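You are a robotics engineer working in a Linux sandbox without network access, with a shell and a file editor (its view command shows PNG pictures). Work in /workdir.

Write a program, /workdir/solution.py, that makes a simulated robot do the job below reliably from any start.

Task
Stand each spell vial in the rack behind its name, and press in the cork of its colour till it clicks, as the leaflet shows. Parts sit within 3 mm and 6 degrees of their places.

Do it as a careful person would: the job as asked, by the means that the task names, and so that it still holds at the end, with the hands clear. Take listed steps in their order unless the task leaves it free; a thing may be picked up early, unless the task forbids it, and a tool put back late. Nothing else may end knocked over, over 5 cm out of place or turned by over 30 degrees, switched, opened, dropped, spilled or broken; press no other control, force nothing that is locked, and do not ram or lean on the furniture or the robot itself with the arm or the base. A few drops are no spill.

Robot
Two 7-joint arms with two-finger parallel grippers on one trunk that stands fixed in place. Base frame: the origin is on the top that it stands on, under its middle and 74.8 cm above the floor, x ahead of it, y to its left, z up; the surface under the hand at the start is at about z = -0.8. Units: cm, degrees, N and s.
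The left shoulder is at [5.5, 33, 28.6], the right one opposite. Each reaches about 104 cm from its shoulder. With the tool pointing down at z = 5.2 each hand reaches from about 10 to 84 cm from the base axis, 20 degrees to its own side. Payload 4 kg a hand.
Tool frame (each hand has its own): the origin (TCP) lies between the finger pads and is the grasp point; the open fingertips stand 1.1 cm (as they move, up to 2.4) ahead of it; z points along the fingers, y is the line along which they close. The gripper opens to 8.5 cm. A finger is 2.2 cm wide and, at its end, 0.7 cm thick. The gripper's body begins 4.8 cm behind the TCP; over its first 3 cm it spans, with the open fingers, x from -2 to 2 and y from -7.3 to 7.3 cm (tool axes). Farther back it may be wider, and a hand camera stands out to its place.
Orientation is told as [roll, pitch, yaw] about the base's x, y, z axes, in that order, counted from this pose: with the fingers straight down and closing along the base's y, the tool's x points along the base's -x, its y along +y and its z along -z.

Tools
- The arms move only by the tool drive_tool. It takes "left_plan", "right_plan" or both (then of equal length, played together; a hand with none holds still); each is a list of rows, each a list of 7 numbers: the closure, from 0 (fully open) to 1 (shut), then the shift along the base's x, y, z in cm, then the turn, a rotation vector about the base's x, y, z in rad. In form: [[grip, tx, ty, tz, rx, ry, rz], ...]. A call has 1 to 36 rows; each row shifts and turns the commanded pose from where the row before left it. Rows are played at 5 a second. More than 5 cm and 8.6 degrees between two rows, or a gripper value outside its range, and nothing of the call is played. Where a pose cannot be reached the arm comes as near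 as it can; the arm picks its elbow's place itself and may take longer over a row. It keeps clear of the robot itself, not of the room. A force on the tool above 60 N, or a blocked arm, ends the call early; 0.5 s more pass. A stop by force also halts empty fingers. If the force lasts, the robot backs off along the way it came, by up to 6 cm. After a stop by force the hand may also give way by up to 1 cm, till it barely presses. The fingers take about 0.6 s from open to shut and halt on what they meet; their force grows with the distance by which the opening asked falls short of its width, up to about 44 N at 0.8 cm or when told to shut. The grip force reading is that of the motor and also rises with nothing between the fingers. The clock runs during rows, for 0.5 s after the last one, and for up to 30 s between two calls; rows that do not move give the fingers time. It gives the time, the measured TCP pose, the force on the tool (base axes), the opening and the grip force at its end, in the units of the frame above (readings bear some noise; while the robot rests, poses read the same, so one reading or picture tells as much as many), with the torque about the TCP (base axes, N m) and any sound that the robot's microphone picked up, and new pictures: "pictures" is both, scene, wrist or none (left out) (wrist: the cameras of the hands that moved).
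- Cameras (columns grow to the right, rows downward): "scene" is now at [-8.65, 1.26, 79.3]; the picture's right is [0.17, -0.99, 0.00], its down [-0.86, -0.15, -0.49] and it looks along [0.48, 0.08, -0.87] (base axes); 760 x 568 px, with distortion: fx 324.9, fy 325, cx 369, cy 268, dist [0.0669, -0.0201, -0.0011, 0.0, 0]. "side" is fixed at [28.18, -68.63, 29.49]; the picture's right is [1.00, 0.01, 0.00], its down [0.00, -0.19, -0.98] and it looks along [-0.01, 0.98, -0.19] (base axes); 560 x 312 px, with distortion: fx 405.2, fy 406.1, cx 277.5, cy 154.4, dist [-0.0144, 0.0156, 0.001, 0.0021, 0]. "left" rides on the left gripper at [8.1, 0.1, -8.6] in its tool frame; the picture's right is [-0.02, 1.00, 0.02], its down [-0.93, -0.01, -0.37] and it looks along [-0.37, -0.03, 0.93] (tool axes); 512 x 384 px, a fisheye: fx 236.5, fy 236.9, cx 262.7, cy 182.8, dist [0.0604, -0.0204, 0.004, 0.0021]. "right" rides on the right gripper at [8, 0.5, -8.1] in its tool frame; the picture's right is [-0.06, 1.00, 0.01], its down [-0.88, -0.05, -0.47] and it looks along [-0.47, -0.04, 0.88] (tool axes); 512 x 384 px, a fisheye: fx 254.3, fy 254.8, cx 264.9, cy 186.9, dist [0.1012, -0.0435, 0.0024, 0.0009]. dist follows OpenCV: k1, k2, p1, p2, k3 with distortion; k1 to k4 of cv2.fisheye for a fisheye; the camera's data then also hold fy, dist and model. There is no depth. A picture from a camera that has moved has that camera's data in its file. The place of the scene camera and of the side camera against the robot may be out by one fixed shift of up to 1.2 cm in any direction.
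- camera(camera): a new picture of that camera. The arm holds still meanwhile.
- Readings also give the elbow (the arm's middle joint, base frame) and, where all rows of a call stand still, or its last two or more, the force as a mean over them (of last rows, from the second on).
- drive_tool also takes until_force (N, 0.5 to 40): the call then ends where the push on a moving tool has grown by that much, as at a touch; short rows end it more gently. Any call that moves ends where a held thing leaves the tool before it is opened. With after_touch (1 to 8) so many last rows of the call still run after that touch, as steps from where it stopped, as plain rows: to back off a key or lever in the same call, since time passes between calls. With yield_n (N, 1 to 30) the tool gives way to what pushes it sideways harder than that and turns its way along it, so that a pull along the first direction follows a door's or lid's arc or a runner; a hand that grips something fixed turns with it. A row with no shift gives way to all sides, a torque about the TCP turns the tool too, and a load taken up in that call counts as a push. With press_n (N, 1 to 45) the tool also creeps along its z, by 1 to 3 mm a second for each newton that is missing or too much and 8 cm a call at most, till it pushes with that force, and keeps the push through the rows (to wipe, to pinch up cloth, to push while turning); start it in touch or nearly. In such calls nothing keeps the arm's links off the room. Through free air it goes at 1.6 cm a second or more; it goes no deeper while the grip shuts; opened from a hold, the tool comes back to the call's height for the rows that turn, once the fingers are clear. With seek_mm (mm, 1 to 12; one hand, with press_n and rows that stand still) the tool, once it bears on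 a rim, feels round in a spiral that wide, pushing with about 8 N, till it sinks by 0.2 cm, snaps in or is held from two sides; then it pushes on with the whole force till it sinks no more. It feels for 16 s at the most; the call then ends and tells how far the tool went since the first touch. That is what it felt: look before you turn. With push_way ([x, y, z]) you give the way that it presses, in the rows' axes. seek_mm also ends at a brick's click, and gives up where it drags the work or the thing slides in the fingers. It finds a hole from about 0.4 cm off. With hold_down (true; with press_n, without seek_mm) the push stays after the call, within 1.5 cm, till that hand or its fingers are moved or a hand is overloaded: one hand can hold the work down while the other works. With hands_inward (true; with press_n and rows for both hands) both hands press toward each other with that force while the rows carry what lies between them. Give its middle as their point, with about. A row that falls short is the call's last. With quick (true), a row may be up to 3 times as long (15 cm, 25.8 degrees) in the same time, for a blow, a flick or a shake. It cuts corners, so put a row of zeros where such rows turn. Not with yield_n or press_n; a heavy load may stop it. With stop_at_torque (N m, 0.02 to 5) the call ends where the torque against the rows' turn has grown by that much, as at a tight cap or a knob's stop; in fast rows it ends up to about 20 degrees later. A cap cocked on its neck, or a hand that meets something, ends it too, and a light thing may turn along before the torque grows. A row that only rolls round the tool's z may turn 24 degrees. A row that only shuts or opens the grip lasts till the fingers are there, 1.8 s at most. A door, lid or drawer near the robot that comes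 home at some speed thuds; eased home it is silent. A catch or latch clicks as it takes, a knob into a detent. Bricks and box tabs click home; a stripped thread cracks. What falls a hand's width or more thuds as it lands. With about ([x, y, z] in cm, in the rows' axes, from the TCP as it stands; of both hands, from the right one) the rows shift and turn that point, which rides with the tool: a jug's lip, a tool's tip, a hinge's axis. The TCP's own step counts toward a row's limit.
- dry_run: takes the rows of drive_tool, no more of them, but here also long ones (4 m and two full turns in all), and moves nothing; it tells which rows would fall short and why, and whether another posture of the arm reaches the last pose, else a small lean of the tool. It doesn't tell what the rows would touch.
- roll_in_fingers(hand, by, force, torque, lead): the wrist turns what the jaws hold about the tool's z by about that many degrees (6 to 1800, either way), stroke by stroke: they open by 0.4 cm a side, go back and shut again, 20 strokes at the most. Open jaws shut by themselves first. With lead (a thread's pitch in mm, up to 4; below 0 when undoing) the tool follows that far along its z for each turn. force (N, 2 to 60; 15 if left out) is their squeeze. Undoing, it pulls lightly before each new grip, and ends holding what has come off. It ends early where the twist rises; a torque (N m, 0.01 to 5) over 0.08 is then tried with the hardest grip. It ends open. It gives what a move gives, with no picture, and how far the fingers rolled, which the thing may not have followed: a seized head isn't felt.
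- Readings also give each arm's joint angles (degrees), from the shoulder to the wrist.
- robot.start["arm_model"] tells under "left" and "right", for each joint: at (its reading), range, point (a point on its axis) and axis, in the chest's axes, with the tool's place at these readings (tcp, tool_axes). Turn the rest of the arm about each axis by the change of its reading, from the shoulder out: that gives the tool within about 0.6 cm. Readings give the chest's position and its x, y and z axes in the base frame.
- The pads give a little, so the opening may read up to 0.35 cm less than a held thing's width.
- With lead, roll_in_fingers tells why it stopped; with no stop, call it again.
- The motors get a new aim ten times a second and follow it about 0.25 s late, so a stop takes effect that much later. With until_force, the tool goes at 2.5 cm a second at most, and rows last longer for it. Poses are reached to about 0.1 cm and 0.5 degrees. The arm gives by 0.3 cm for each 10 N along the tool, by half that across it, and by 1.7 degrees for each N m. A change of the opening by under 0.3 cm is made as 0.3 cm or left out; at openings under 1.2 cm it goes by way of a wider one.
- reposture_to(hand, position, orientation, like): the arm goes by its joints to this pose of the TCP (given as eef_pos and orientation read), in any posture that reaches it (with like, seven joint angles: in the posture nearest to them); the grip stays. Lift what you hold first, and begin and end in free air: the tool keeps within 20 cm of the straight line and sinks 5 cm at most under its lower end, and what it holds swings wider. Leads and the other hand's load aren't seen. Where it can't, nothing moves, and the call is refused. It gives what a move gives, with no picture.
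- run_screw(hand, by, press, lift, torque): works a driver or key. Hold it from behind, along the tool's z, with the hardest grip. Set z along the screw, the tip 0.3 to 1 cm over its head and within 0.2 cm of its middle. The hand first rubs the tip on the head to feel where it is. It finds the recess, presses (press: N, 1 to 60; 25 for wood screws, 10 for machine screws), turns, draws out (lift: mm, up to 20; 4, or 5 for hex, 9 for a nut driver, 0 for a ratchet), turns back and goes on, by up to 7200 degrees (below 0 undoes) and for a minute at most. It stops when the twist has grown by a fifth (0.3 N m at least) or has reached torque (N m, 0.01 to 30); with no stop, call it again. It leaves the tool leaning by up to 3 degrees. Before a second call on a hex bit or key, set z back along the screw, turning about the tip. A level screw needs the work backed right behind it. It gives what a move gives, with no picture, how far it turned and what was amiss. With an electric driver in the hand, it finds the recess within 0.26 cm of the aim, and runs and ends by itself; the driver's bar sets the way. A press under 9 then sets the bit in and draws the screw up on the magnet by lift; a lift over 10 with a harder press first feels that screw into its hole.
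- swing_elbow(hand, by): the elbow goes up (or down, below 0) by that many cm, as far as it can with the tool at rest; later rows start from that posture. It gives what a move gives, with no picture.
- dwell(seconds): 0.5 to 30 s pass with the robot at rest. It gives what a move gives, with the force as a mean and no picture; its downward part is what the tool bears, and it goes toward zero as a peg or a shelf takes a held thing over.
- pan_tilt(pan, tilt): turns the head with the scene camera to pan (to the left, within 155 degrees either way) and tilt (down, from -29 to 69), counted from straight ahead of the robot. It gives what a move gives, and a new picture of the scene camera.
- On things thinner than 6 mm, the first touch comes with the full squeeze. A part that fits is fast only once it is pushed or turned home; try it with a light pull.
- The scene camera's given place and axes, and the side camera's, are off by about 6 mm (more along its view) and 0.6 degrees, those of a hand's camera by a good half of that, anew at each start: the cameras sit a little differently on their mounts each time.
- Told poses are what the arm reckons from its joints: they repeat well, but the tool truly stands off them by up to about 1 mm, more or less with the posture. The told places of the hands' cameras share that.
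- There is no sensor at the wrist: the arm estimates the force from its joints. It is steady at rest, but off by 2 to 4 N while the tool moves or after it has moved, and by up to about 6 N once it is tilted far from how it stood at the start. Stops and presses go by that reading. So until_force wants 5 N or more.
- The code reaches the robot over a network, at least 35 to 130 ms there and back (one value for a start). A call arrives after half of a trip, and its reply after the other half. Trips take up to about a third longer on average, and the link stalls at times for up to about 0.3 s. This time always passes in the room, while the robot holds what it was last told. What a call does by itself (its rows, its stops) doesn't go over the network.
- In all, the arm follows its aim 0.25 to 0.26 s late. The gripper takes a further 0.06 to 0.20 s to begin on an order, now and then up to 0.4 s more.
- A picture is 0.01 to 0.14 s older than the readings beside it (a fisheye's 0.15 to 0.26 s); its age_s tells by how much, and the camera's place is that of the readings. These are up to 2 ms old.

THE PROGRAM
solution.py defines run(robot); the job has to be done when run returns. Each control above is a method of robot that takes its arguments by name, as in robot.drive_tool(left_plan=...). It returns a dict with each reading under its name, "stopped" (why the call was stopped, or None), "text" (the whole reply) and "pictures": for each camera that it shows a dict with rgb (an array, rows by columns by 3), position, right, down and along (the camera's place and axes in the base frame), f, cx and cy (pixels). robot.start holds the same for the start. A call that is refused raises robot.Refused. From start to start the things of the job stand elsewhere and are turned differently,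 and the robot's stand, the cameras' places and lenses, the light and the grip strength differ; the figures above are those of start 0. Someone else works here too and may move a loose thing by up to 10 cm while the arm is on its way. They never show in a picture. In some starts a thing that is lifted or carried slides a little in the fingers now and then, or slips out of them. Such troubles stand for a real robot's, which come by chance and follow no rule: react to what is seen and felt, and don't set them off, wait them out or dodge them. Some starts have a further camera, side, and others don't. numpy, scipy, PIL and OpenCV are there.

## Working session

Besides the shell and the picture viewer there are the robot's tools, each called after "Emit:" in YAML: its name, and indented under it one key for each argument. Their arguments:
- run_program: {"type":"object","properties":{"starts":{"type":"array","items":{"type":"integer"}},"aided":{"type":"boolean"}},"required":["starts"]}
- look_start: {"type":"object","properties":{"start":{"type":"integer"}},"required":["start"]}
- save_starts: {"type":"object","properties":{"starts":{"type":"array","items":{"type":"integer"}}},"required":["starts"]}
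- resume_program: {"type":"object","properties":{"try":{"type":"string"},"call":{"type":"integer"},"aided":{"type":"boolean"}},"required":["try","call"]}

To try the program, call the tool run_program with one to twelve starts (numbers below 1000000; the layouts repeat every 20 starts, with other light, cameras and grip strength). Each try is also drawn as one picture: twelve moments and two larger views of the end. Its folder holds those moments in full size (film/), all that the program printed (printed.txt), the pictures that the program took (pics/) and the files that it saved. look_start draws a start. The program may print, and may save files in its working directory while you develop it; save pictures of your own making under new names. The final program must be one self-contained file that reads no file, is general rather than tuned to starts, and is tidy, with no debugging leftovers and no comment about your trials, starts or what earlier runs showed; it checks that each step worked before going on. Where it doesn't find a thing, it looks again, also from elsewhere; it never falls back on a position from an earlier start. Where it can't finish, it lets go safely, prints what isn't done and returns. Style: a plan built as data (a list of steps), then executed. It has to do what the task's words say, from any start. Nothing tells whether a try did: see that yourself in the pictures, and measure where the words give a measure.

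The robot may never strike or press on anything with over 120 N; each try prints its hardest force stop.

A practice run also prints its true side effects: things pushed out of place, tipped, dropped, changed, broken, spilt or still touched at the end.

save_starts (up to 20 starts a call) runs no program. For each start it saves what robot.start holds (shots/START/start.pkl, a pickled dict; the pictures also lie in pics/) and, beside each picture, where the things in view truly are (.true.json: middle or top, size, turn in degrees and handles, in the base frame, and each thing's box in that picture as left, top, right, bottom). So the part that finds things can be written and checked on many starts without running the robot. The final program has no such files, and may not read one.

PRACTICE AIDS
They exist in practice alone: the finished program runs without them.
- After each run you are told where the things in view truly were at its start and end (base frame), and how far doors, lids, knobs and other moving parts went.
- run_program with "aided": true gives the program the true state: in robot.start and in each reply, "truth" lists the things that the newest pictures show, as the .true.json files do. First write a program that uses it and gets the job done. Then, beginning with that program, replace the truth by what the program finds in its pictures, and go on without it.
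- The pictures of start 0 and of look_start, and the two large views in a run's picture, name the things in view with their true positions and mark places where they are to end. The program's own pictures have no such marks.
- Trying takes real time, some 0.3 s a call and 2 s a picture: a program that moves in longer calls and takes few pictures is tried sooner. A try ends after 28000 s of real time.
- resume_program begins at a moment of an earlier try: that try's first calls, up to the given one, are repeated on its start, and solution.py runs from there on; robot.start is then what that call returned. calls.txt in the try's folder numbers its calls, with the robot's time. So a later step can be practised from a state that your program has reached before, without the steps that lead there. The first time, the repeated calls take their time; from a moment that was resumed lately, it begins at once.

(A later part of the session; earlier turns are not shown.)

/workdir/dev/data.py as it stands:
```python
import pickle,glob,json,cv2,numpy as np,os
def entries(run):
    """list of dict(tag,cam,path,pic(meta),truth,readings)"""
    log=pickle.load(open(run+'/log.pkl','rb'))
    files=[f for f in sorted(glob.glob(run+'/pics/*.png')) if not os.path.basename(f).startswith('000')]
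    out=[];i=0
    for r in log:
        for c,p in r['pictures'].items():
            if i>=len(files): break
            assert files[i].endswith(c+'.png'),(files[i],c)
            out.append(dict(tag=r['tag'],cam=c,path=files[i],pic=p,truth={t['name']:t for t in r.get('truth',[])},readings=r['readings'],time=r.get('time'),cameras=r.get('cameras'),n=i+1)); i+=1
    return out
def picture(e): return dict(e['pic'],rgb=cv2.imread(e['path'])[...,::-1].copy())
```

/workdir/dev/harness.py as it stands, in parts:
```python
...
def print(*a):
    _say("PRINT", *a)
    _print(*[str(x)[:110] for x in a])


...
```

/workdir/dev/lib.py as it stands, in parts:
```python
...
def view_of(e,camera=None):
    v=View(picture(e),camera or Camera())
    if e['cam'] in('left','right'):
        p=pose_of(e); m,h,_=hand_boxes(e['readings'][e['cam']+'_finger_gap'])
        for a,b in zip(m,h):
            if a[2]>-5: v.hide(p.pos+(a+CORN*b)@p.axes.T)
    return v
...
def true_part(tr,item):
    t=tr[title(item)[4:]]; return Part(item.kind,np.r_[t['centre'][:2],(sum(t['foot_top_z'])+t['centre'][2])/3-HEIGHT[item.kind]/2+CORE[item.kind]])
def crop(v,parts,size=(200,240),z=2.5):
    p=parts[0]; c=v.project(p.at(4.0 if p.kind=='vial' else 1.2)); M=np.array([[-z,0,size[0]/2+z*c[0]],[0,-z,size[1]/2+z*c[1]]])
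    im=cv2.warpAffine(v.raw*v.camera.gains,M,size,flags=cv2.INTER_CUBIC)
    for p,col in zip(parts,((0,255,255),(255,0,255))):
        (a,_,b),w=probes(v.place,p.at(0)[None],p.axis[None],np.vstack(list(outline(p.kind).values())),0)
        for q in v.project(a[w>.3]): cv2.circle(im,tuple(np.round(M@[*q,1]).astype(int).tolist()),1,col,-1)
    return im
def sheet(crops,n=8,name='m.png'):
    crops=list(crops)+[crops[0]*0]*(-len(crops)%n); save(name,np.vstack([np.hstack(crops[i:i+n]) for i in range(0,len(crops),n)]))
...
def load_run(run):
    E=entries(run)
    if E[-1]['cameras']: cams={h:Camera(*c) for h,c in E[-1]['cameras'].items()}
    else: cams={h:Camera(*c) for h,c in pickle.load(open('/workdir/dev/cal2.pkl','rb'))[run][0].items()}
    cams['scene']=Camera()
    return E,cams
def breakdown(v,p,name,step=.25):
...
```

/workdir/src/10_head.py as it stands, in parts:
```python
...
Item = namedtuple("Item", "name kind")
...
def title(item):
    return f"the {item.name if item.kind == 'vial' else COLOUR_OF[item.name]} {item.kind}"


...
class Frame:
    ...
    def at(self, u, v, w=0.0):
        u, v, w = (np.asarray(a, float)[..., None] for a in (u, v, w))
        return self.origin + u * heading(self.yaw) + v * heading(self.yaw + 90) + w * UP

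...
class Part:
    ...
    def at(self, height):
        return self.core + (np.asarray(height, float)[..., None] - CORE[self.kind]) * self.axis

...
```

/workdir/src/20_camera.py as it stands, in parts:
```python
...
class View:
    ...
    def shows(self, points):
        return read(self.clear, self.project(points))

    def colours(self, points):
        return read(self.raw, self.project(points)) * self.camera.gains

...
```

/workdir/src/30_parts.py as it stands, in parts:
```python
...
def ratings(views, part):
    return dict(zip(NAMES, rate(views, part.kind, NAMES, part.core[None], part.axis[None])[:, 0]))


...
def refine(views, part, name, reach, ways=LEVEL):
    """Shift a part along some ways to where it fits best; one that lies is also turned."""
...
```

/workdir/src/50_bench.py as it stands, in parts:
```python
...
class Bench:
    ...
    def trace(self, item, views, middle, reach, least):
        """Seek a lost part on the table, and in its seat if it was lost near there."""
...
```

Emit:
run_program:
  starts: [28,56,25,35,23,26]
  aided: true

```text
start 28: the program ran to its end; ended at 1347 s after 465 calls; force stops 0; side effects: none; picture: runs/011_start28/film.png
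truly, at the start (base frame, cm): salt vial middle [14.0, 25.6, 3.5], turned -37.0 degrees; ash vial middle [23.1, -24.4, 3.5], turned -93.0 degrees; sage vial middle [24.1, 29.0, 3.5], turned 61.0 degrees; rose vial middle [16.7, -8.1, 3.5], turned -117.0 degrees; lavender vial middle [43.6, 29.6, 3.5], turned -76.0 degrees; marigold vial middle [37.9, -25.5, 3.5], turned -74.0 degrees; black cork middle [19.0, 1.4, 1.0], turned 97.0 degrees; white cork middle [20.5, 15.1, 1.0], turned -128.0 degrees; green cork middle [12.2, -2.4, 1.0], turned -60.0 degrees; red cork middle [21.2, 7.6, 1.0], turned -87.0 degrees; purple cork middle [40.7, 18.7, 1.0], turned -59.0 degrees; yellow cork middle [42.3, -3.7, 1.0], turned -46.0 degrees; vial rack middle [32.8, 4.1, 1.6], turned -86.0 degrees; leaflet middle [58.8, 5.3, 13.0], turned -79.0 degrees
truly, at the end (base frame, cm): salt vial middle [33.6, 16.7, 4.5], turned -156.0 degrees; ash vial middle [34.0, 11.7, 4.5], turned -21.0 degrees; sage vial middle [34.3, 6.8, 4.5], turned 52.0 degrees; rose vial middle [34.7, 1.8, 4.5], turned -58.0 degrees; lavender vial middle [35.0, -3.2, 4.5], turned 24.0 degrees; marigold vial middle [35.3, -8.2, 4.5], turned -15.0 degrees; black cork middle [33.6, 16.7, 8.4], turned 169.0 degrees; white cork middle [34.0, 11.7, 8.4], turned 175.0 degrees; green cork middle [34.3, 6.8, 8.4], turned 114.0 degrees; red cork middle [34.7, 1.8, 8.4], turned -135.0 degrees; purple cork middle [35.0, -3.2, 8.4], turned -87.0 degrees; yellow cork middle [35.3, -8.2, 8.4], turned -86.0 degrees
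fit: the right arm was stopped in row 1 (right hand): the held thing left the tool; the commanded pose is now 
fit: reposture_to was refused: it found no way there; nothing moved
fit: reposture_to was refused: it found no way there; nothing moved
fit: the right arm was stopped in row 7 (right hand): the held thing left the tool; the commanded pose is now 
fit: the green cork does not lie as it did
fit: the green cork does not go into its place
fit: the green cork does not lie as it did
fit: the yellow cork is not where it was
fit: the fingers missed the yellow cork
All vials stand corked in the rack.

start 56: the program ran to its end; ended at 513 s after 239 calls; force stops 0; side effects: none; picture: runs/011_start56/film.png
truly, at the start (base frame, cm): salt vial middle [31.8, 27.7, 3.4], turned -87.0 degrees; ash vial middle [40.8, -27.5, 3.4], turned 161.0 degrees; sage vial middle [28.1, 23.8, 3.4], turned -76.0 degrees; rose vial middle [28.1, -18.3, 3.4], turned -124.0 degrees; lavender vial middle [44.1, 18.6, 3.4], turned -49.0 degrees; marigold vial middle [39.7, -15.9, 3.4], turned -86.0 degrees; black cork middle [18.0, -3.2, 0.8], turned -51.0 degrees; white cork middle [19.1, 20.5, 0.8], turned -79.0 degrees; green cork middle [21.4, 2.7, 0.8], turned -93.0 degrees; red cork middle [24.5, 8.9, 0.8], turned -101.0 degrees; purple cork middle [44.2, -3.7, 0.8], turned 173.0 degrees; yellow cork middle [43.5, -10.0, 0.8], turned -13.0 degrees; leaflet middle [58.3, 0.7, 12.9], turned -97.0 degrees; vial rack middle [32.4, 2.3, 1.4], turned -96.0 degrees
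truly, at the end (base frame, cm): salt vial middle [35.3, 14.5, 4.4], turned -96.0 degrees; ash vial middle [34.8, 9.6, 4.4], turned 120.0 degrees; sage vial middle [34.2, 4.6, 4.4], turned -139.0 degrees; rose vial middle [33.7, -0.4, 4.4], turned -56.0 degrees; lavender vial middle [33.2, -5.4, 4.4], turned -4.0 degrees; marigold vial middle [32.8, -10.3, 4.4], turned -18.0 degrees; black cork middle [35.3, 14.5, 8.2], turned -31.0 degrees; white cork middle [34.8, 9.6, 8.2], turned -133.0 degrees; green cork middle [34.2, 4.6, 8.2], turned -145.0 degrees; red cork middle [33.7, -0.4, 8.2], turned -158.0 degrees; purple cork middle [33.2, -5.4, 8.2], turned 106.0 degrees; yellow cork middle [32.8, -10.3, 8.2], turned -73.0 degrees
All vials stand corked in the rack.

start 25: the program ran to its end; ended at 647 s after 269 calls; force stops 0; side effects: none; picture: runs/011_start25/film.png
truly, at the start (base frame, cm): salt vial middle [30.8, 23.7, 3.2], turned 72.0 degrees; ash vial middle [17.6, -22.8, 3.2], turned 47.0 degrees; sage vial middle [33.2, 14.6, 3.2], turned 152.0 degrees; rose vial middle [1.3, -12.8, 3.2], turned -108.0 degrees; lavender vial middle [46.7, 14.6, 3.2], turned -141.0 degrees; marigold vial middle [13.0, -20.2, 3.2], turned 86.0 degrees; black cork middle [11.7, 1.5, 0.7], turned -113.0 degrees; white cork middle [23.8, 15.8, 0.7], turned -106.0 degrees; green cork middle [10.1, -6.4, 0.7], turned -126.0 degrees; red cork middle [20.2, 12.7, 0.7], turned -138.0 degrees; purple cork middle [33.9, -9.8, 0.7], turned -156.0 degrees; yellow cork middle [29.2, -13.4, 0.7], turned -141.0 degrees; leaflet middle [47.5, -15.1, 12.7], turned -122.0 degrees; vial rack middle [26.8, -4.9, 1.3], turned -136.0 degrees
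truly, at the end (base frame, cm): salt vial middle [36.9, 2.6, 4.2], turned 70.0 degrees; ash vial middle [33.4, -0.8, 4.2], turned 107.0 degrees; sage vial middle [29.8, -4.3, 4.2], turned 116.0 degrees; rose vial middle [26.1, -7.7, 4.2], turned -73.0 degrees; lavender vial middle [22.5, -11.2, 4.2], turned -69.0 degrees; marigold vial middle [18.9, -14.7, 4.2], turned -143.0 degrees; black cork middle [36.9, 2.6, 8.1], turned 179.0 degrees; white cork middle [33.4, -0.8, 8.1], turned 151.0 degrees; green cork middle [29.8, -4.3, 8.1], turned 153.0 degrees; red cork middle [26.1, -7.7, 8.1], turned 168.0 degrees; purple cork middle [22.5, -11.2, 8.1], turned 121.0 degrees; yellow cork middle [18.9, -14.7, 8.1], turned -89.0 degrees
fit: the purple cork is not where it was
All vials stand corked in the rack.

start 35: the program ran to its end; ended at 569 s after 265 calls; force stops 0; side effects: none; picture: runs/011_start35/film.png
truly, at the start (base frame, cm): salt vial middle [31.3, 19.1, 3.7], turned 33.0 degrees; ash vial middle [22.0, -36.0, 3.7], turned -71.0 degrees; sage vial middle [28.5, 12.6, 3.7], turned -140.0 degrees; rose vial middle [16.5, -17.6, 3.7], turned -133.0 degrees; lavender vial middle [45.9, 4.9, 3.7], turned -109.0 degrees; marigold vial middle [35.0, -31.8, 3.7], turned -131.0 degrees; black cork middle [17.3, -13.1, 1.2], turned -22.0 degrees; white cork middle [17.7, 4.2, 1.2], turned -114.0 degrees; green cork middle [25.7, -27.0, 1.2], turned -100.0 degrees; red cork middle [23.1, -2.4, 1.2], turned -32.0 degrees; purple cork middle [43.3, -12.9, 1.2], turned -82.0 degrees; yellow cork middle [43.5, -17.7, 1.2], turned -135.0 degrees; leaflet middle [59.7, -12.3, 13.2], turned -103.0 degrees; vial rack middle [34.9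, -7.6, 1.8], turned -98.0 degrees
truly, at the end (base frame, cm): salt vial middle [38.3, 4.5, 4.7], turned 3.0 degrees; ash vial middle [37.6, -0.4, 4.7], turned 90.0 degrees; sage vial middle [36.8, -5.4, 4.7], turned -85.0 degrees; rose vial middle [36.1, -10.3, 4.7], turned -78.0 degrees; lavender vial middle [35.4, -15.3, 4.7], turned -61.0 degrees; marigold vial middle [34.6, -20.2, 4.7], turned -79.0 degrees; black cork middle [38.3, 4.5, 8.6], turned 17.0 degrees; white cork middle [37.6, -0.4, 8.6], turned -156.0 degrees; green cork middle [36.8, -5.4, 8.6], turned -52.0 degrees; red cork middle [36.1, -10.3, 8.6], turned 25.0 degrees; purple cork middle [35.4, -15.3, 8.6], turned -94.0 degrees; yellow cork middle [34.6, -20.2, 8.6], turned -102.0 degrees
fit: the black cork is not where it was
All vials stand corked in the rack.

start 23: the program ran to its end; ended at 544 s after 245 calls; force stops 0; side effects: none; picture: runs/011_start23/film.png
truly, at the start (base frame, cm): salt vial middle [5.2, 22.4, 3.0], turned -63.0 degrees; ash vial middle [46.3, -5.6, 3.0], turned -78.0 degrees; sage vial middle [13.6, 27.5, 3.0], turned 160.0 degrees; rose vial middle [18.6, -14.5, 3.0], turned 55.0 degrees; lavender vial middle [30.2, 34.3, 3.0], turned -70.0 degrees; marigold vial middle [45.8, -11.2, 3.0], turned -122.0 degrees; black cork middle [17.3, 9.4, 0.4], turned 37.0 degrees; white cork middle [24.1, 31.6, 0.4], turned 173.0 degrees; green cork middle [18.9, -3.4, 0.4], turned -87.0 degrees; red cork middle [18.7, 14.8, 0.4], turned -117.0 degrees; purple cork middle [38.7, 29.7, 0.4], turned 23.0 degrees; yellow cork middle [45.5, 8.0, 0.4], turned -85.0 degrees; vial rack middle [31.8, 10.3, 1.0], turned -75.0 degrees; leaflet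 middle [58.6, 13.9, 12.5], turned -76.0 degrees; candle cup middle [42.0, -36.6, 0.4], turned -89.0 degrees
truly, at the end (base frame, cm): salt vial middle [30.2, 22.8, 4.0], turned -90.0 degrees; ash vial middle [31.5, 17.9, 4.0], turned 158.0 degrees; sage vial middle [32.7, 13.1, 4.0], turned 112.0 degrees; rose vial middle [34.0, 8.3, 4.0], turned 112.0 degrees; lavender vial middle [35.2, 3.4, 4.0], turned -13.0 degrees; marigold vial middle [36.4, -1.4, 4.0], turned -162.0 degrees; black cork middle [30.2, 22.8, 7.9], turned -29.0 degrees; white cork middle [31.5, 17.9, 7.9], turned 109.0 degrees; green cork middle [32.7, 13.1, 7.9], turned -140.0 degrees; red cork middle [34.0, 8.3, 7.9], turned -174.0 degrees; purple cork middle [35.2, 3.4, 7.9], turned -21.0 degrees; yellow cork middle [36.4, -1.4, 7.9], turned -92.0 degrees
All vials stand corked in the rack.

start 26: the program ran to its end; ended at 554 s after 250 calls; force stops 0; side effects: none; picture: runs/011_start26/film.png
truly, at the start (base frame, cm): salt vial middle [24.3, 23.1, 3.0], turned -126.0 degrees; ash vial middle [3.3, -21.6, 3.0], turned -160.0 degrees; sage vial middle [48.0, 10.0, 3.0], turned -131.0 degrees; rose vial middle [14.0, -26.8, 3.0], turned -74.0 degrees; lavender vial middle [37.7, 22.4, 3.0], turned -96.0 degrees; marigold vial middle [18.6, -22.6, 3.0], turned -119.0 degrees; black cork middle [18.4, -4.4, 0.4], turned -108.0 degrees; white cork middle [26.4, 9.2, 0.4], turned -122.0 degrees; green cork middle [11.4, -4.3, 0.4], turned -135.0 degrees; red cork middle [22.1, 4.4, 0.4], turned 168.0 degrees; purple cork middle [37.1, -6.0, 0.4], turned -137.0 degrees; yellow cork middle [33.6, -17.2, 0.4], turned -123.0 degrees; leaflet middle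 [48.1, -18.4, 12.5], turned -123.0 degrees; vial rack middle [27.0, -5.0, 1.0], turned -121.0 degrees
truly, at the end (base frame, cm): salt vial middle [34.9, 4.8, 4.0], turned -132.0 degrees; ash vial middle [32.3, 0.6, 4.0], turned -103.0 degrees; sage vial middle [29.7, -3.7, 4.0], turned -41.0 degrees; rose vial middle [27.1, -8.0, 4.0], turned 94.0 degrees; lavender vial middle [24.5, -12.2, 4.0], turned -19.0 degrees; marigold vial middle [21.9, -16.6, 4.0], turned -63.0 degrees; black cork middle [34.9, 4.8, 7.8], turned -56.0 degrees; white cork middle [32.3, 0.6, 7.8], turned -165.0 degrees; green cork middle [29.7, -3.7, 7.8], turned 127.0 degrees; red cork middle [27.1, -8.0, 7.8], turned 112.0 degrees; purple cork middle [24.5, -12.2, 7.8], turned -81.0 degrees; yellow cork middle [21.9, -16.6, 7.8], turned -76.0 degrees
All vials stand corked in the rack.
```

```bash
cd /workdir && cat > dev/tr.sh <<'EOF'
#!/bin/bash
# usage: tr.sh run [from to]
sed 's/np.float64//g;s/np.str_//g;s/array//g;s/  */ /g' /workdir/runs/$1/trace.txt | awk -v a=${2:-0} -v b=${3:-99999} '$1>=a && $1<=b' | cut -c1-${W:-200}
EOF
chmod +x dev/tr.sh; dev/tr.sh 011_start28 | grep -n "PRINT" | head -1; dev/tr.sh 011_start28 | awk '/picked sage cork/{f=1} f||/learn|search|MISS|PRINT/' | head -130
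```

```text
38: 210.8 PRINT fit: the right arm was stopped in row 1 (right hand): the held thing left the tool; the commanded pose is now the measured one
 83.8 learn Frame(origin=([32.86137275, 4.17163483, 3.45551283]), yaw=(-86.02038992470231)) true ([32.8, 4.1, 1.6], -86.0, [-0.2, 3.4]) sides [-47. 36.] 10 views 9.1s
 210.8 PRINT fit: the right arm was stopped in row 1 (right hand): the held thing left the tool; the commanded pose is now the measured one
 233.4 search sage vial 1.0s None
 236.4 search sage vial 1.5s None
 240.8 search sage vial 2.0s None
 246.8 search sage vial 2.3s None
 252.1 search sage vial 3.0s None
 258.1 search sage vial 3.3s None
 278.5 search sage vial 4.1s None
 285.6 search sage vial 4.3s None
 292.7 search sage vial 4.7s None
 307.5 search sage vial 5.8s None
 307.5 search sage vial 6.0s (([24. , 29.2, 5.1]), 0, 0, (0.82), 'err [0.03 0.09 0.11] tilt 0')
 386.2 PRINT fit: reposture_to was refused: it found no way there; nothing moved
 386.2 PRINT fit: reposture_to was refused: it found no way there; nothing moved
 584.1 picked sage cork right [12.7 -2.4 6.2] 0 15 gap 2.57 q [ 56. 31. -11. 126. -15. 31. 127.]
 586.2 drive_tool fit.insert.carry.approach ['heard: thud', 'stopped in row 7 (right hand): the held thing left the tool; the commanded pose is now the measured one']
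 586.2 PRINT fit: the right arm was stopped in row 7 (right hand): the held thing left the tool; the commanded pose is now the measured one
 594.7 search sage cork 1.5s (([17.7, -2.2, 1.2]), 90, -68, (0.88), 'err [-0.04 0.27 0.16] tilt 65')
 603.7 fold right (0.0, 85.0, 108.0) [ 47. -0. 7. 85. 0. 108. 130.]
 607.7 fold right (0.0, 12.0, 110.0) [ 45. 0. 6. 12. -0. 110. 130.]
 611.8 fold left (15.0, 85.0, 80.0) [ 47. 15. 0. 85. -0. 80. 130.]
 616.4 fold left (0.0, 85.0, 108.0) [ 42. -0. 2. 85. -0. 108. 130.]
 620.4 fold left (0.0, 12.0, 110.0) [ 40. 1. 0. 10. -0. 112. 130.]
 624.4 fold right (15.0, 85.0, 80.0) [ 56. 15. 2. 85. -0. 80. 130.]
 629.8 confirm 73 sage cork 0.99 err [-0.32 0.41 0.16] tilt 65
 634.3 confirm 74 sage cork 0.55 err [0.08 0.41 0.16] tilt 65
 637.1 picked sage cork right [17.5 -2. 5.8] -48 0 gap 2.79 q [ 67. 29. -3. 127. 4. 24. 59.]
 642.7 load 75 slide 0.00 err [0.19 0.2 0.18] tilt 65 gap 2.79
 646.9 touch True above end 0.79 [0.7, -1.0, 1.7]
 649.7 confirm 76 sage cork 0.74 err [ 0.31 -0.24 0.16] tilt 65
 664.5 confirm 77 sage cork 0.89 err [-0.47 0.1 0.06] tilt 65
 664.5 PRINT fit: the green cork does not lie as it did
 692.5 confirm 78 sage cork 0.97 err [-0.18 0.07 0.06] tilt 65
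 696.8 confirm 79 sage cork 0.87 err [-0.3 0.14 0.06] tilt 65
 699.5 picked sage cork right [17.4 18.4 6.2] 0 15 gap 2.85 q [ 36. 79. -85. 81. 65. 80. 65.]
 703.1 load 80 slide 0.00 err [-0.19 0.39 0.09] tilt 65 gap 2.85
 705.7 load 81 slide 0.00 err [-0.19 0.34 0.07] tilt 65 gap 2.85
 708.0 touch True above end 1.81 [-0.7, -1.8, 1.3]
 725.2 drive_tool fit.insert ['the right tool went since the first touch: [-0.01, -0.68, -0.06]']
 728.6 load 82 slide 0.00 err [-0.18 0.44 -0.21] tilt 85 gap 2.76
 731.0 touch True above end 1.49 [-1.0, -1.0, 1.6]
 748.2 drive_tool fit.insert ['the right tool went since the first touch: [-0.38, -0.33, 0.02]']
 751.5 load 83 slide 0.00 err [-0.22 0.4 -0.15] tilt 85 gap 2.76
 753.9 touch True above end 1.47 [-0.4, -1.2, 1.8]
 771.2 drive_tool fit.insert ['the right tool went since the first touch: [-0.49, -0.12, 0.04]']
 772.4 PRINT fit: the green cork does not go into its place
 777.9 load 84 slide 0.00 err [-0.37 0.08 -0.19] tilt 86 gap 2.76
 782.0 touch True above end 0.61 [-1.0, -0.2, 2.7]
 785.1 confirm 85 sage cork 0.51 err [ 0.25 -0. -0.04] tilt 90
 789.5 confirm 86 sage cork 0.96 err [0.06 0.05 0.06] tilt 90
 789.5 PRINT fit: the green cork does not lie as it did
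 796.4 confirm 87 sage cork 0.97 err [0.06 0.02 0.06] tilt 90
 800.9 confirm 88 sage cork 0.93 err [0.08 0.02 0.06] tilt 90
 803.6 picked sage cork right [19.7 -2.8 5.8] -11 0 gap 2.57 q [ 19. 59. -76. 126. 70. 62. 33.]
 806.8 load 89 slide 0.00 err [0.08 0.04 0.28] tilt 90 gap 2.51
 810.8 touch True above end 0.99 [0.2, -0.2, 1.5]
 814.0 confirm 90 sage cork 0.99 err [ 0.02 -0.03 0.16] tilt 90
 824.8 confirm 91 sage cork 0.94 err [-0.07 -0.05 0.16] tilt 90
 829.1 confirm 92 sage cork 0.56 err [-0.02 -0.06 0.16] tilt 90
 831.7 picked sage cork right [13. 15.5 6. ] -6 -35 gap 2.6 q [ 73. 64. -54. 91. 75. 89. 23.]
 839.8 load 93 slide 0.00 err [ 0.1 -0.02 -0.07] tilt 3 gap 2.6
 844.1 touch True above end 0.67 [-0.5, -0.6, 2.7]
 847.0 confirm 94 sage cork 0.93 err [ 0.11 -0. 0.06] tilt 0
 851.1 confirm 95 sage cork 1.00 err [0.16 0.01 0.06] tilt 0
 856.3 confirm 96 sage cork 1.02 err [0.16 0.04 0.06] tilt 0
 859.0 picked sage cork right [10.9 15.4 6.2] 8 0 gap 2.6 q [ 48. 66. -73. 95. 66. 72. 53.]
 862.8 load 97 slide 0.00 err [ 0.07 -0.07 0.06] tilt 0 gap 2.6
 865.5 load 98 slide 0.00 err [ 0.13 -0.09 0.06] tilt 0 gap 2.6
 868.2 touch True above end 0.92 [0.6, -0.8, 2.5]
 871.1 seated 99 0.93 err [-0.1 -0.06 -0.04] tilt 0
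 874.6 seated 100 1.01 err [-0.08 -0. -0.04] tilt 0
 879.0 touch True above end 1.07 [2.0, -0.2, 1.9]
 883.2 drive_tool press ['heard: snap']
 888.7 confirm 101 rose cork 0.92 err [0.09 0.07 0.06] tilt 0
 893.3 confirm 102 rose cork 1.01 err [0.1 0.06 0.06] tilt 0
 896.0 picked rose cork right [21.3 7.6 6.3] 0 0 gap 2.6 q [ 29. 63. -74. 106. 67. 68. 53.]
 899.6 load 103 slide 0.00 err [ 0.05 -0.11 0.05] tilt 0 gap 2.6
 902.2 load 104 slide 0.00 err [ 0.11 -0.04 0.08] tilt 1 gap 2.6
 905.0 touch True above end 0.95 [0.8, -0.8, 1.8]
 907.8 seated 105 0.94 err [-0.03 -0.05 -0.04] tilt 0
 911.5 seated 106 0.98 err [-0.01 -0.02 -0.04] tilt 0
 916.9 touch True above end 1.08 [-0.4, -0.9, 3.1]
 921.0 drive_tool press ['heard: snap']
 927.1 confirm 107 lavender cork 1.01 err [0.08 0.03 0.06] tilt 0
 931.6 confirm 108 lavender cork 0.98 err [0.1 0.04 0.06] tilt 0
 934.4 picked lavender cork right [40.8 18.7 6.3] -24 0 gap 2.57 q [ 33. 72. -67. 61. 63. 80. 68.]
 938.0 load 109 slide 0.00 err [ 0.07 -0.06 0.08] tilt 0 gap 2.57
 940.5 load 110 slide 0.00 err [ 0.04 -0.11 0.03] tilt 0 gap 2.57
 943.3 touch True above end 0.93 [1.0, -0.9, 2.8]
 946.2 seated 111 0.98 err [-0. 0.05 -0.04] tilt 0
 949.7 seated 112 1.02 err [ 0.03 0.09 -0.04] tilt 0
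 954.1 touch True above end 1.08 [0.4, -1.1, 3.3]
 957.4 drive_tool press ['heard: snap']
 963.9 PRINT fit: the yellow cork is not where it was
 975.8 fold right (0.0, 85.0, 108.0) [ 32. 0. -8. 85. 0. 108. 130.]
 979.8 fold right (0.0, 12.0, 110.0) [ 31. 0. -9. 12. 0. 110. 130.]
 984.0 fold left (15.0, 85.0, 80.0) [ 47. 15. 0. 85. 0. 80. 130.]
 988.9 search marigold cork 1.6s None
1003.1 search marigold cork 2.5s None
1023.3 fold left (0.0, 85.0, 108.0) [ 43. -0. 3. 85. 0. 108. 130.]
1027.4 fold left (0.0, 12.0, 110.0) [ 41. 0. 2. 11. -0. 111. 130.]
1031.4 fold right (15.0, 85.0, 80.0) [ 51. 15. -4. 85. 1. 80. 129.]
1035.0 search marigold cork 3.2s None
1041.2 search marigold cork 4.0s None
1048.8 search marigold cork 4.9s None
1057.5 fold right (0.0, 85.0, 108.0) [ 39. -0. -1. 85. -0. 108. 130.]
1061.5 fold right (0.0, 12.0, 110.0) [ 38. 0. -2. 12. 0. 110. 130.]
1065.5 fold left (15.0, 85.0, 80.0) [ 47. 15. 0. 85. -0. 80. 130.]
1070.1 search marigold cork 5.5s None
1079.1 search marigold cork 6.2s None
1088.5 search marigold cork 7.0s None
1099.5 fold left (0.0, 85.0, 108.0) [ 38. -0. -2. 85. 0. 108. 130.]
1103.5 fold left (0.0, 12.0, 110.0) [ 37. -1. -4. 14. 1. 109. 130.]
1107.7 fold right (15.0, 85.0, 80.0) [ 55. 15. 1. 85. -0. 80. 130.]
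1111.6 search marigold cork 7.9s None
1122.8 search marigold cork 8.1s None
1122.8 search marigold cork 9.0s (([ 29.5, -41.5, 1.6]), 0, 0, (0.76), 'err [-12.84 -37.78 0.06] tilt 0')
1144.0 fold right (0.0, 85.0, 108.0) [ 46. -0. 6. 85. 0. 108. 130.]
1148.1 fold right (0.0, 12.0, 110.0) [ 44. 1. 4. 10. -1. 111. 130.]
1152.1 fold left (15.0, 85.0, 80.0) [ 47. 15. 0. 85. -0. 80. 130.]
1165.6 MOVED grooved post [42.5, -58.4, 6.2] -> [37.7, -59.9, 6.2] tilt 0 yaw -39.0 fit.f.pick.approach
1165.6 MOVED grooved post [37.7, -59.9, 6.2] -> [32.9, -61.4, 6.2] tilt 0 yaw -73.0 fit.f.pick.approach
1165.6 confirm 125 marigold cork 0.66 err [-13.62 -37.95 0.06] tilt 0
1170.3 MOVED grooved post [32.9, -61.4, 6.2] -> [37.7, -59.9, 6.2] tilt 0 yaw -39.0 fit.f.pick
1170.3 confirm 126 marigold cork 0.51 err [-14.07 -38.56 0.06] tilt 0
1172.2 PRINT fit: the fingers missed the yellow cork
1179.4 MOVED drip dish [28.7, -43.2, 0.6] -> [28.8, -44.6, 0.6] tilt 0 yaw -109.0 fit.find.look_at.approach
1181.5 MOVED grooved post [37.7, -59.9, 6.2] -> [32.9, -61.4, 6.2] tilt 0 yaw -73.0 fit.find.look_at.approach
1181.5 MOVED grooved post [32.9, -61.4, 6.2] -> [37.7, -59.9, 6.2] tilt 0 yaw -39.0 fit.find.look_at.approach
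```

View /workdir/runs/011_start28/film.png

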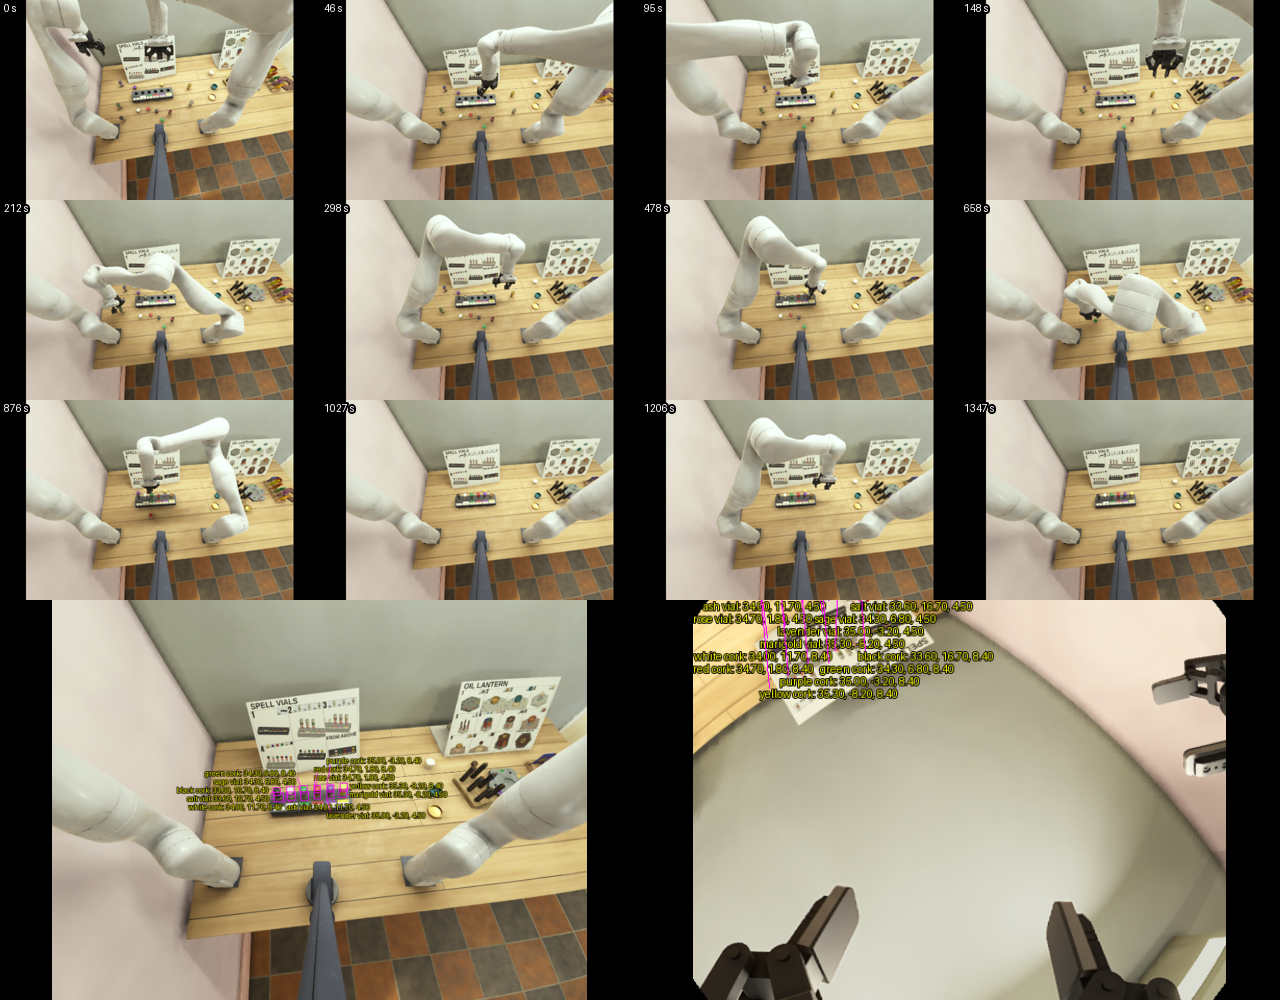

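```bash
cd /workdir/dev && ./tr.sh 011_start28 190 232;  ./tr.sh 011_start28 360 420 | grep -v "load\|touch"; ./tr.sh 011_start28 1180 | grep -v "MOVED\|fold\|None"; cat > d4.py <<'EOF'
from lib import *
run,name,kind=sys.argv[1:4]; ns=eval(sys.argv[4])
E,cams=load_run('../runs/'+run); it=Item(name,kind); crops=[]
for e in E:
    if e['n'] not in ns or title(it)[4:] not in e['truth']: continue
    v=view_of(e,cams[e['cam']]); T=true_part(e['truth'],it)
    if v.shows(T.core)<1: continue
    p=refine([v],T,it.name,.3); r=ratings([v],p); print(e['n'],e['cam'][0],'%.2f'%r.pop(it.name),max(r,key=r.get),'%.2f'%max(r.values()),breakdown(v,p,it.name), v.colours(T.at(2.4)).round()); crops.append(crop(v,[T]))
sheet(crops[:32])
EOF
python3 d4.py 011_start28 marigold cork 'list(range(2,12))+list(range(113,124))'; cp ../pics/m.png ../pics/m1.png; python3 d4.py 011_start28 sage cork 'list(range(71,87))' > /dev/null; python3 -c "
import cv2,numpy as np
cv2.imwrite('../pics/m.png',np.vstack([cv2.imread('../pics/m1.png'),cv2.imread('../pics/m.png')]))"
```

```text
 192.6 fold left (0.0, 12.0, 110.0) [ 47. 0. 7. 12. 0. 110. 130.]
 196.7 fold right (15.0, 85.0, 80.0) [ 56. 15. 2. 85. -0. 80. 130.]
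 201.5 confirm 22 sage vial 0.74 err [0.11 0.07 0.11] tilt 0
 207.1 confirm 23 sage vial 0.86 err [0.07 0.08 0.11] tilt 0
 209.8 picked sage vial right [24.2 29. 9.7] 16 0 gap 2.39 q [ 73. 57. -2. 54. 2. 69. 122.]
 210.8 drive_tool fit.insert.carry.approach ['stopped in row 1 (right hand): the held thing left the tool; the commanded pose is now the measured one']
 210.8 PRINT fit: the right arm was stopped in row 1 (right hand): the held thing left the tool; the commanded pose is now the measured one
 362.3 picked sage vial right [24. 29.1 9.6] -40 0 gap 2.48 q [76. 57. 6. 54. -6. 70. 69.]
 375.8 seated 40 0.86 err [ 0.02 -0.1 0.11] tilt 0
 382.2 fold right (0.0, 85.0, 108.0) [ 46. -0. 6. 85. -0. 108. 130.]
 386.2 fold right (0.0, 12.0, 110.0) [ 44. -0. 4. 12. 0. 110. 130.]
 386.2 REFUSED reposture_to was refused: it found no way there; nothing moved
 386.2 PRINT fit: reposture_to was refused: it found no way there; nothing moved
 386.2 REFUSED reposture_to was refused: it found no way there; nothing moved
 386.2 PRINT fit: reposture_to was refused: it found no way there; nothing moved
 391.8 fold left (15.0, 85.0, 80.0) [ 47. 15. -0. 85. 0. 80. 130.]
 396.4 confirm 41 rose vial 0.85 err [ 0.06 -0.01 0.11] tilt 0
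 401.0 confirm 42 rose vial 1.02 err [ 0.03 -0.05 0.11] tilt 0
 403.9 picked rose vial left [16.7 -8.1 9.6] 0 0 gap 2.48 q [ 70. 32. -7. 108. 6. 41. 99.]
 417.0 seated 45 0.94 err [0.02 0.09 0.11] tilt 0
1276.4 search marigold cork 9.2s (([42.4, -3.6, 1.6]), 0, 0, (0.51), 'err [0.15 0.1 0.06] tilt 0')
1300.0 confirm 138 marigold cork 0.95 err [ 0.1 -0. 0.06] tilt 0
1304.5 confirm 139 marigold cork 1.11 err [0.11 0.05 0.06] tilt 0
1307.2 picked marigold cork right [42.8 -3.8 6.3] -8 15 gap 2.57 q [ 30. 46. -4. 88. -8. 58. 144.]
1310.6 load 140 slide 0.00 err [ 0.05 -0.08 0.04] tilt 0 gap 2.57
1313.2 load 141 slide 0.00 err [ 0.13 -0.01 0.14] tilt 0 gap 2.57
1315.9 touch True above end 0.94 [0.9, -1.3, 0.6]
1318.8 seated 142 1.05 err [ 0.05 -0.12 -0.04] tilt 0
1322.3 seated 143 0.78 err [ 0.09 -0.06 -0.04] tilt 0
1326.8 touch True above end 1.07 [-0.6, -0.9, 2.2]
1330.9 drive_tool press ['heard: snap']
1346.9 PRINT All vials stand corked in the rack.
2 r 0.59 ash 0.15 colour w22 c0.49 l0.64 [223 209 134]/[224 208 149] [247. 251. 221.]
3 r 0.60 ash 0.13 colour w23 c0.49 l0.66 [214 201 130]/[215 202 147] [247. 251. 224.]
4 r 0.56 ash 0.28 colour w22 c0.57 l0.62 [223 208 134]/[211 197 144] [247. 251. 238.]
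5 r 0.62 ash 0.29 colour w22 c0.47 l0.75 [236 232 152]/[216 194 135] [247. 251. 240.]
6 r 0.66 ash 0.10 colour w22 c0.58 l0.68 [214 195 120]/[216 209 170] [247. 251. 219.]
7 l 0.49 ash 0.06 colour w23 c0.49 l0.70 [195 180 112]/[190 168 121] [240. 239. 175.]
8 l 0.45 ash 0.19 colour w22 c0.42 l0.75 [218 210 145]/[192 172 125] [229. 229. 176.]
9 l 0.52 ash 0.17 colour w22 c0.49 l0.72 [196 183 115]/[174 153 112] [228. 228. 173.]
11 l 0.61 ash 0.04 colour w22 c0.53 l0.73 [201 191 114]/[197 183 136] [244. 257. 184.]
114 r 0.66 ash 0.08 colour w23 c0.52 l0.87 [219 206 115]/[212 196 137] [247. 250. 187.]
115 l 0.54 ash 0.09 colour w23 c0.43 l0.80 [215 204 131]/[190 168 115] [222. 223. 159.]
117 r 0.53 ash 0.19 colour w22 c0.46 l0.65 [232 221 144]/[225 209 149] [247. 251. 230.]
118 r 0.25 lavender 0.19 colour w23 c0.42 l0.26 [209 161 180]/[212 170 190] [247. 156. 268.]
119 r 0.56 ash 0.24 colour w23 c0.53 l0.66 [218 205 133]/[209 195 142] [247. 250. 227.]
122 l 0.55 ash 0.07 colour w22 c0.56 l0.71 [182 166 100]/[175 155 113] [224. 224. 163.]
123 r 0.24 ash 0.09 colour w22 c0.59 l0.27 [150 122  79]/[160 117  86] [139. 106.  75.]
```

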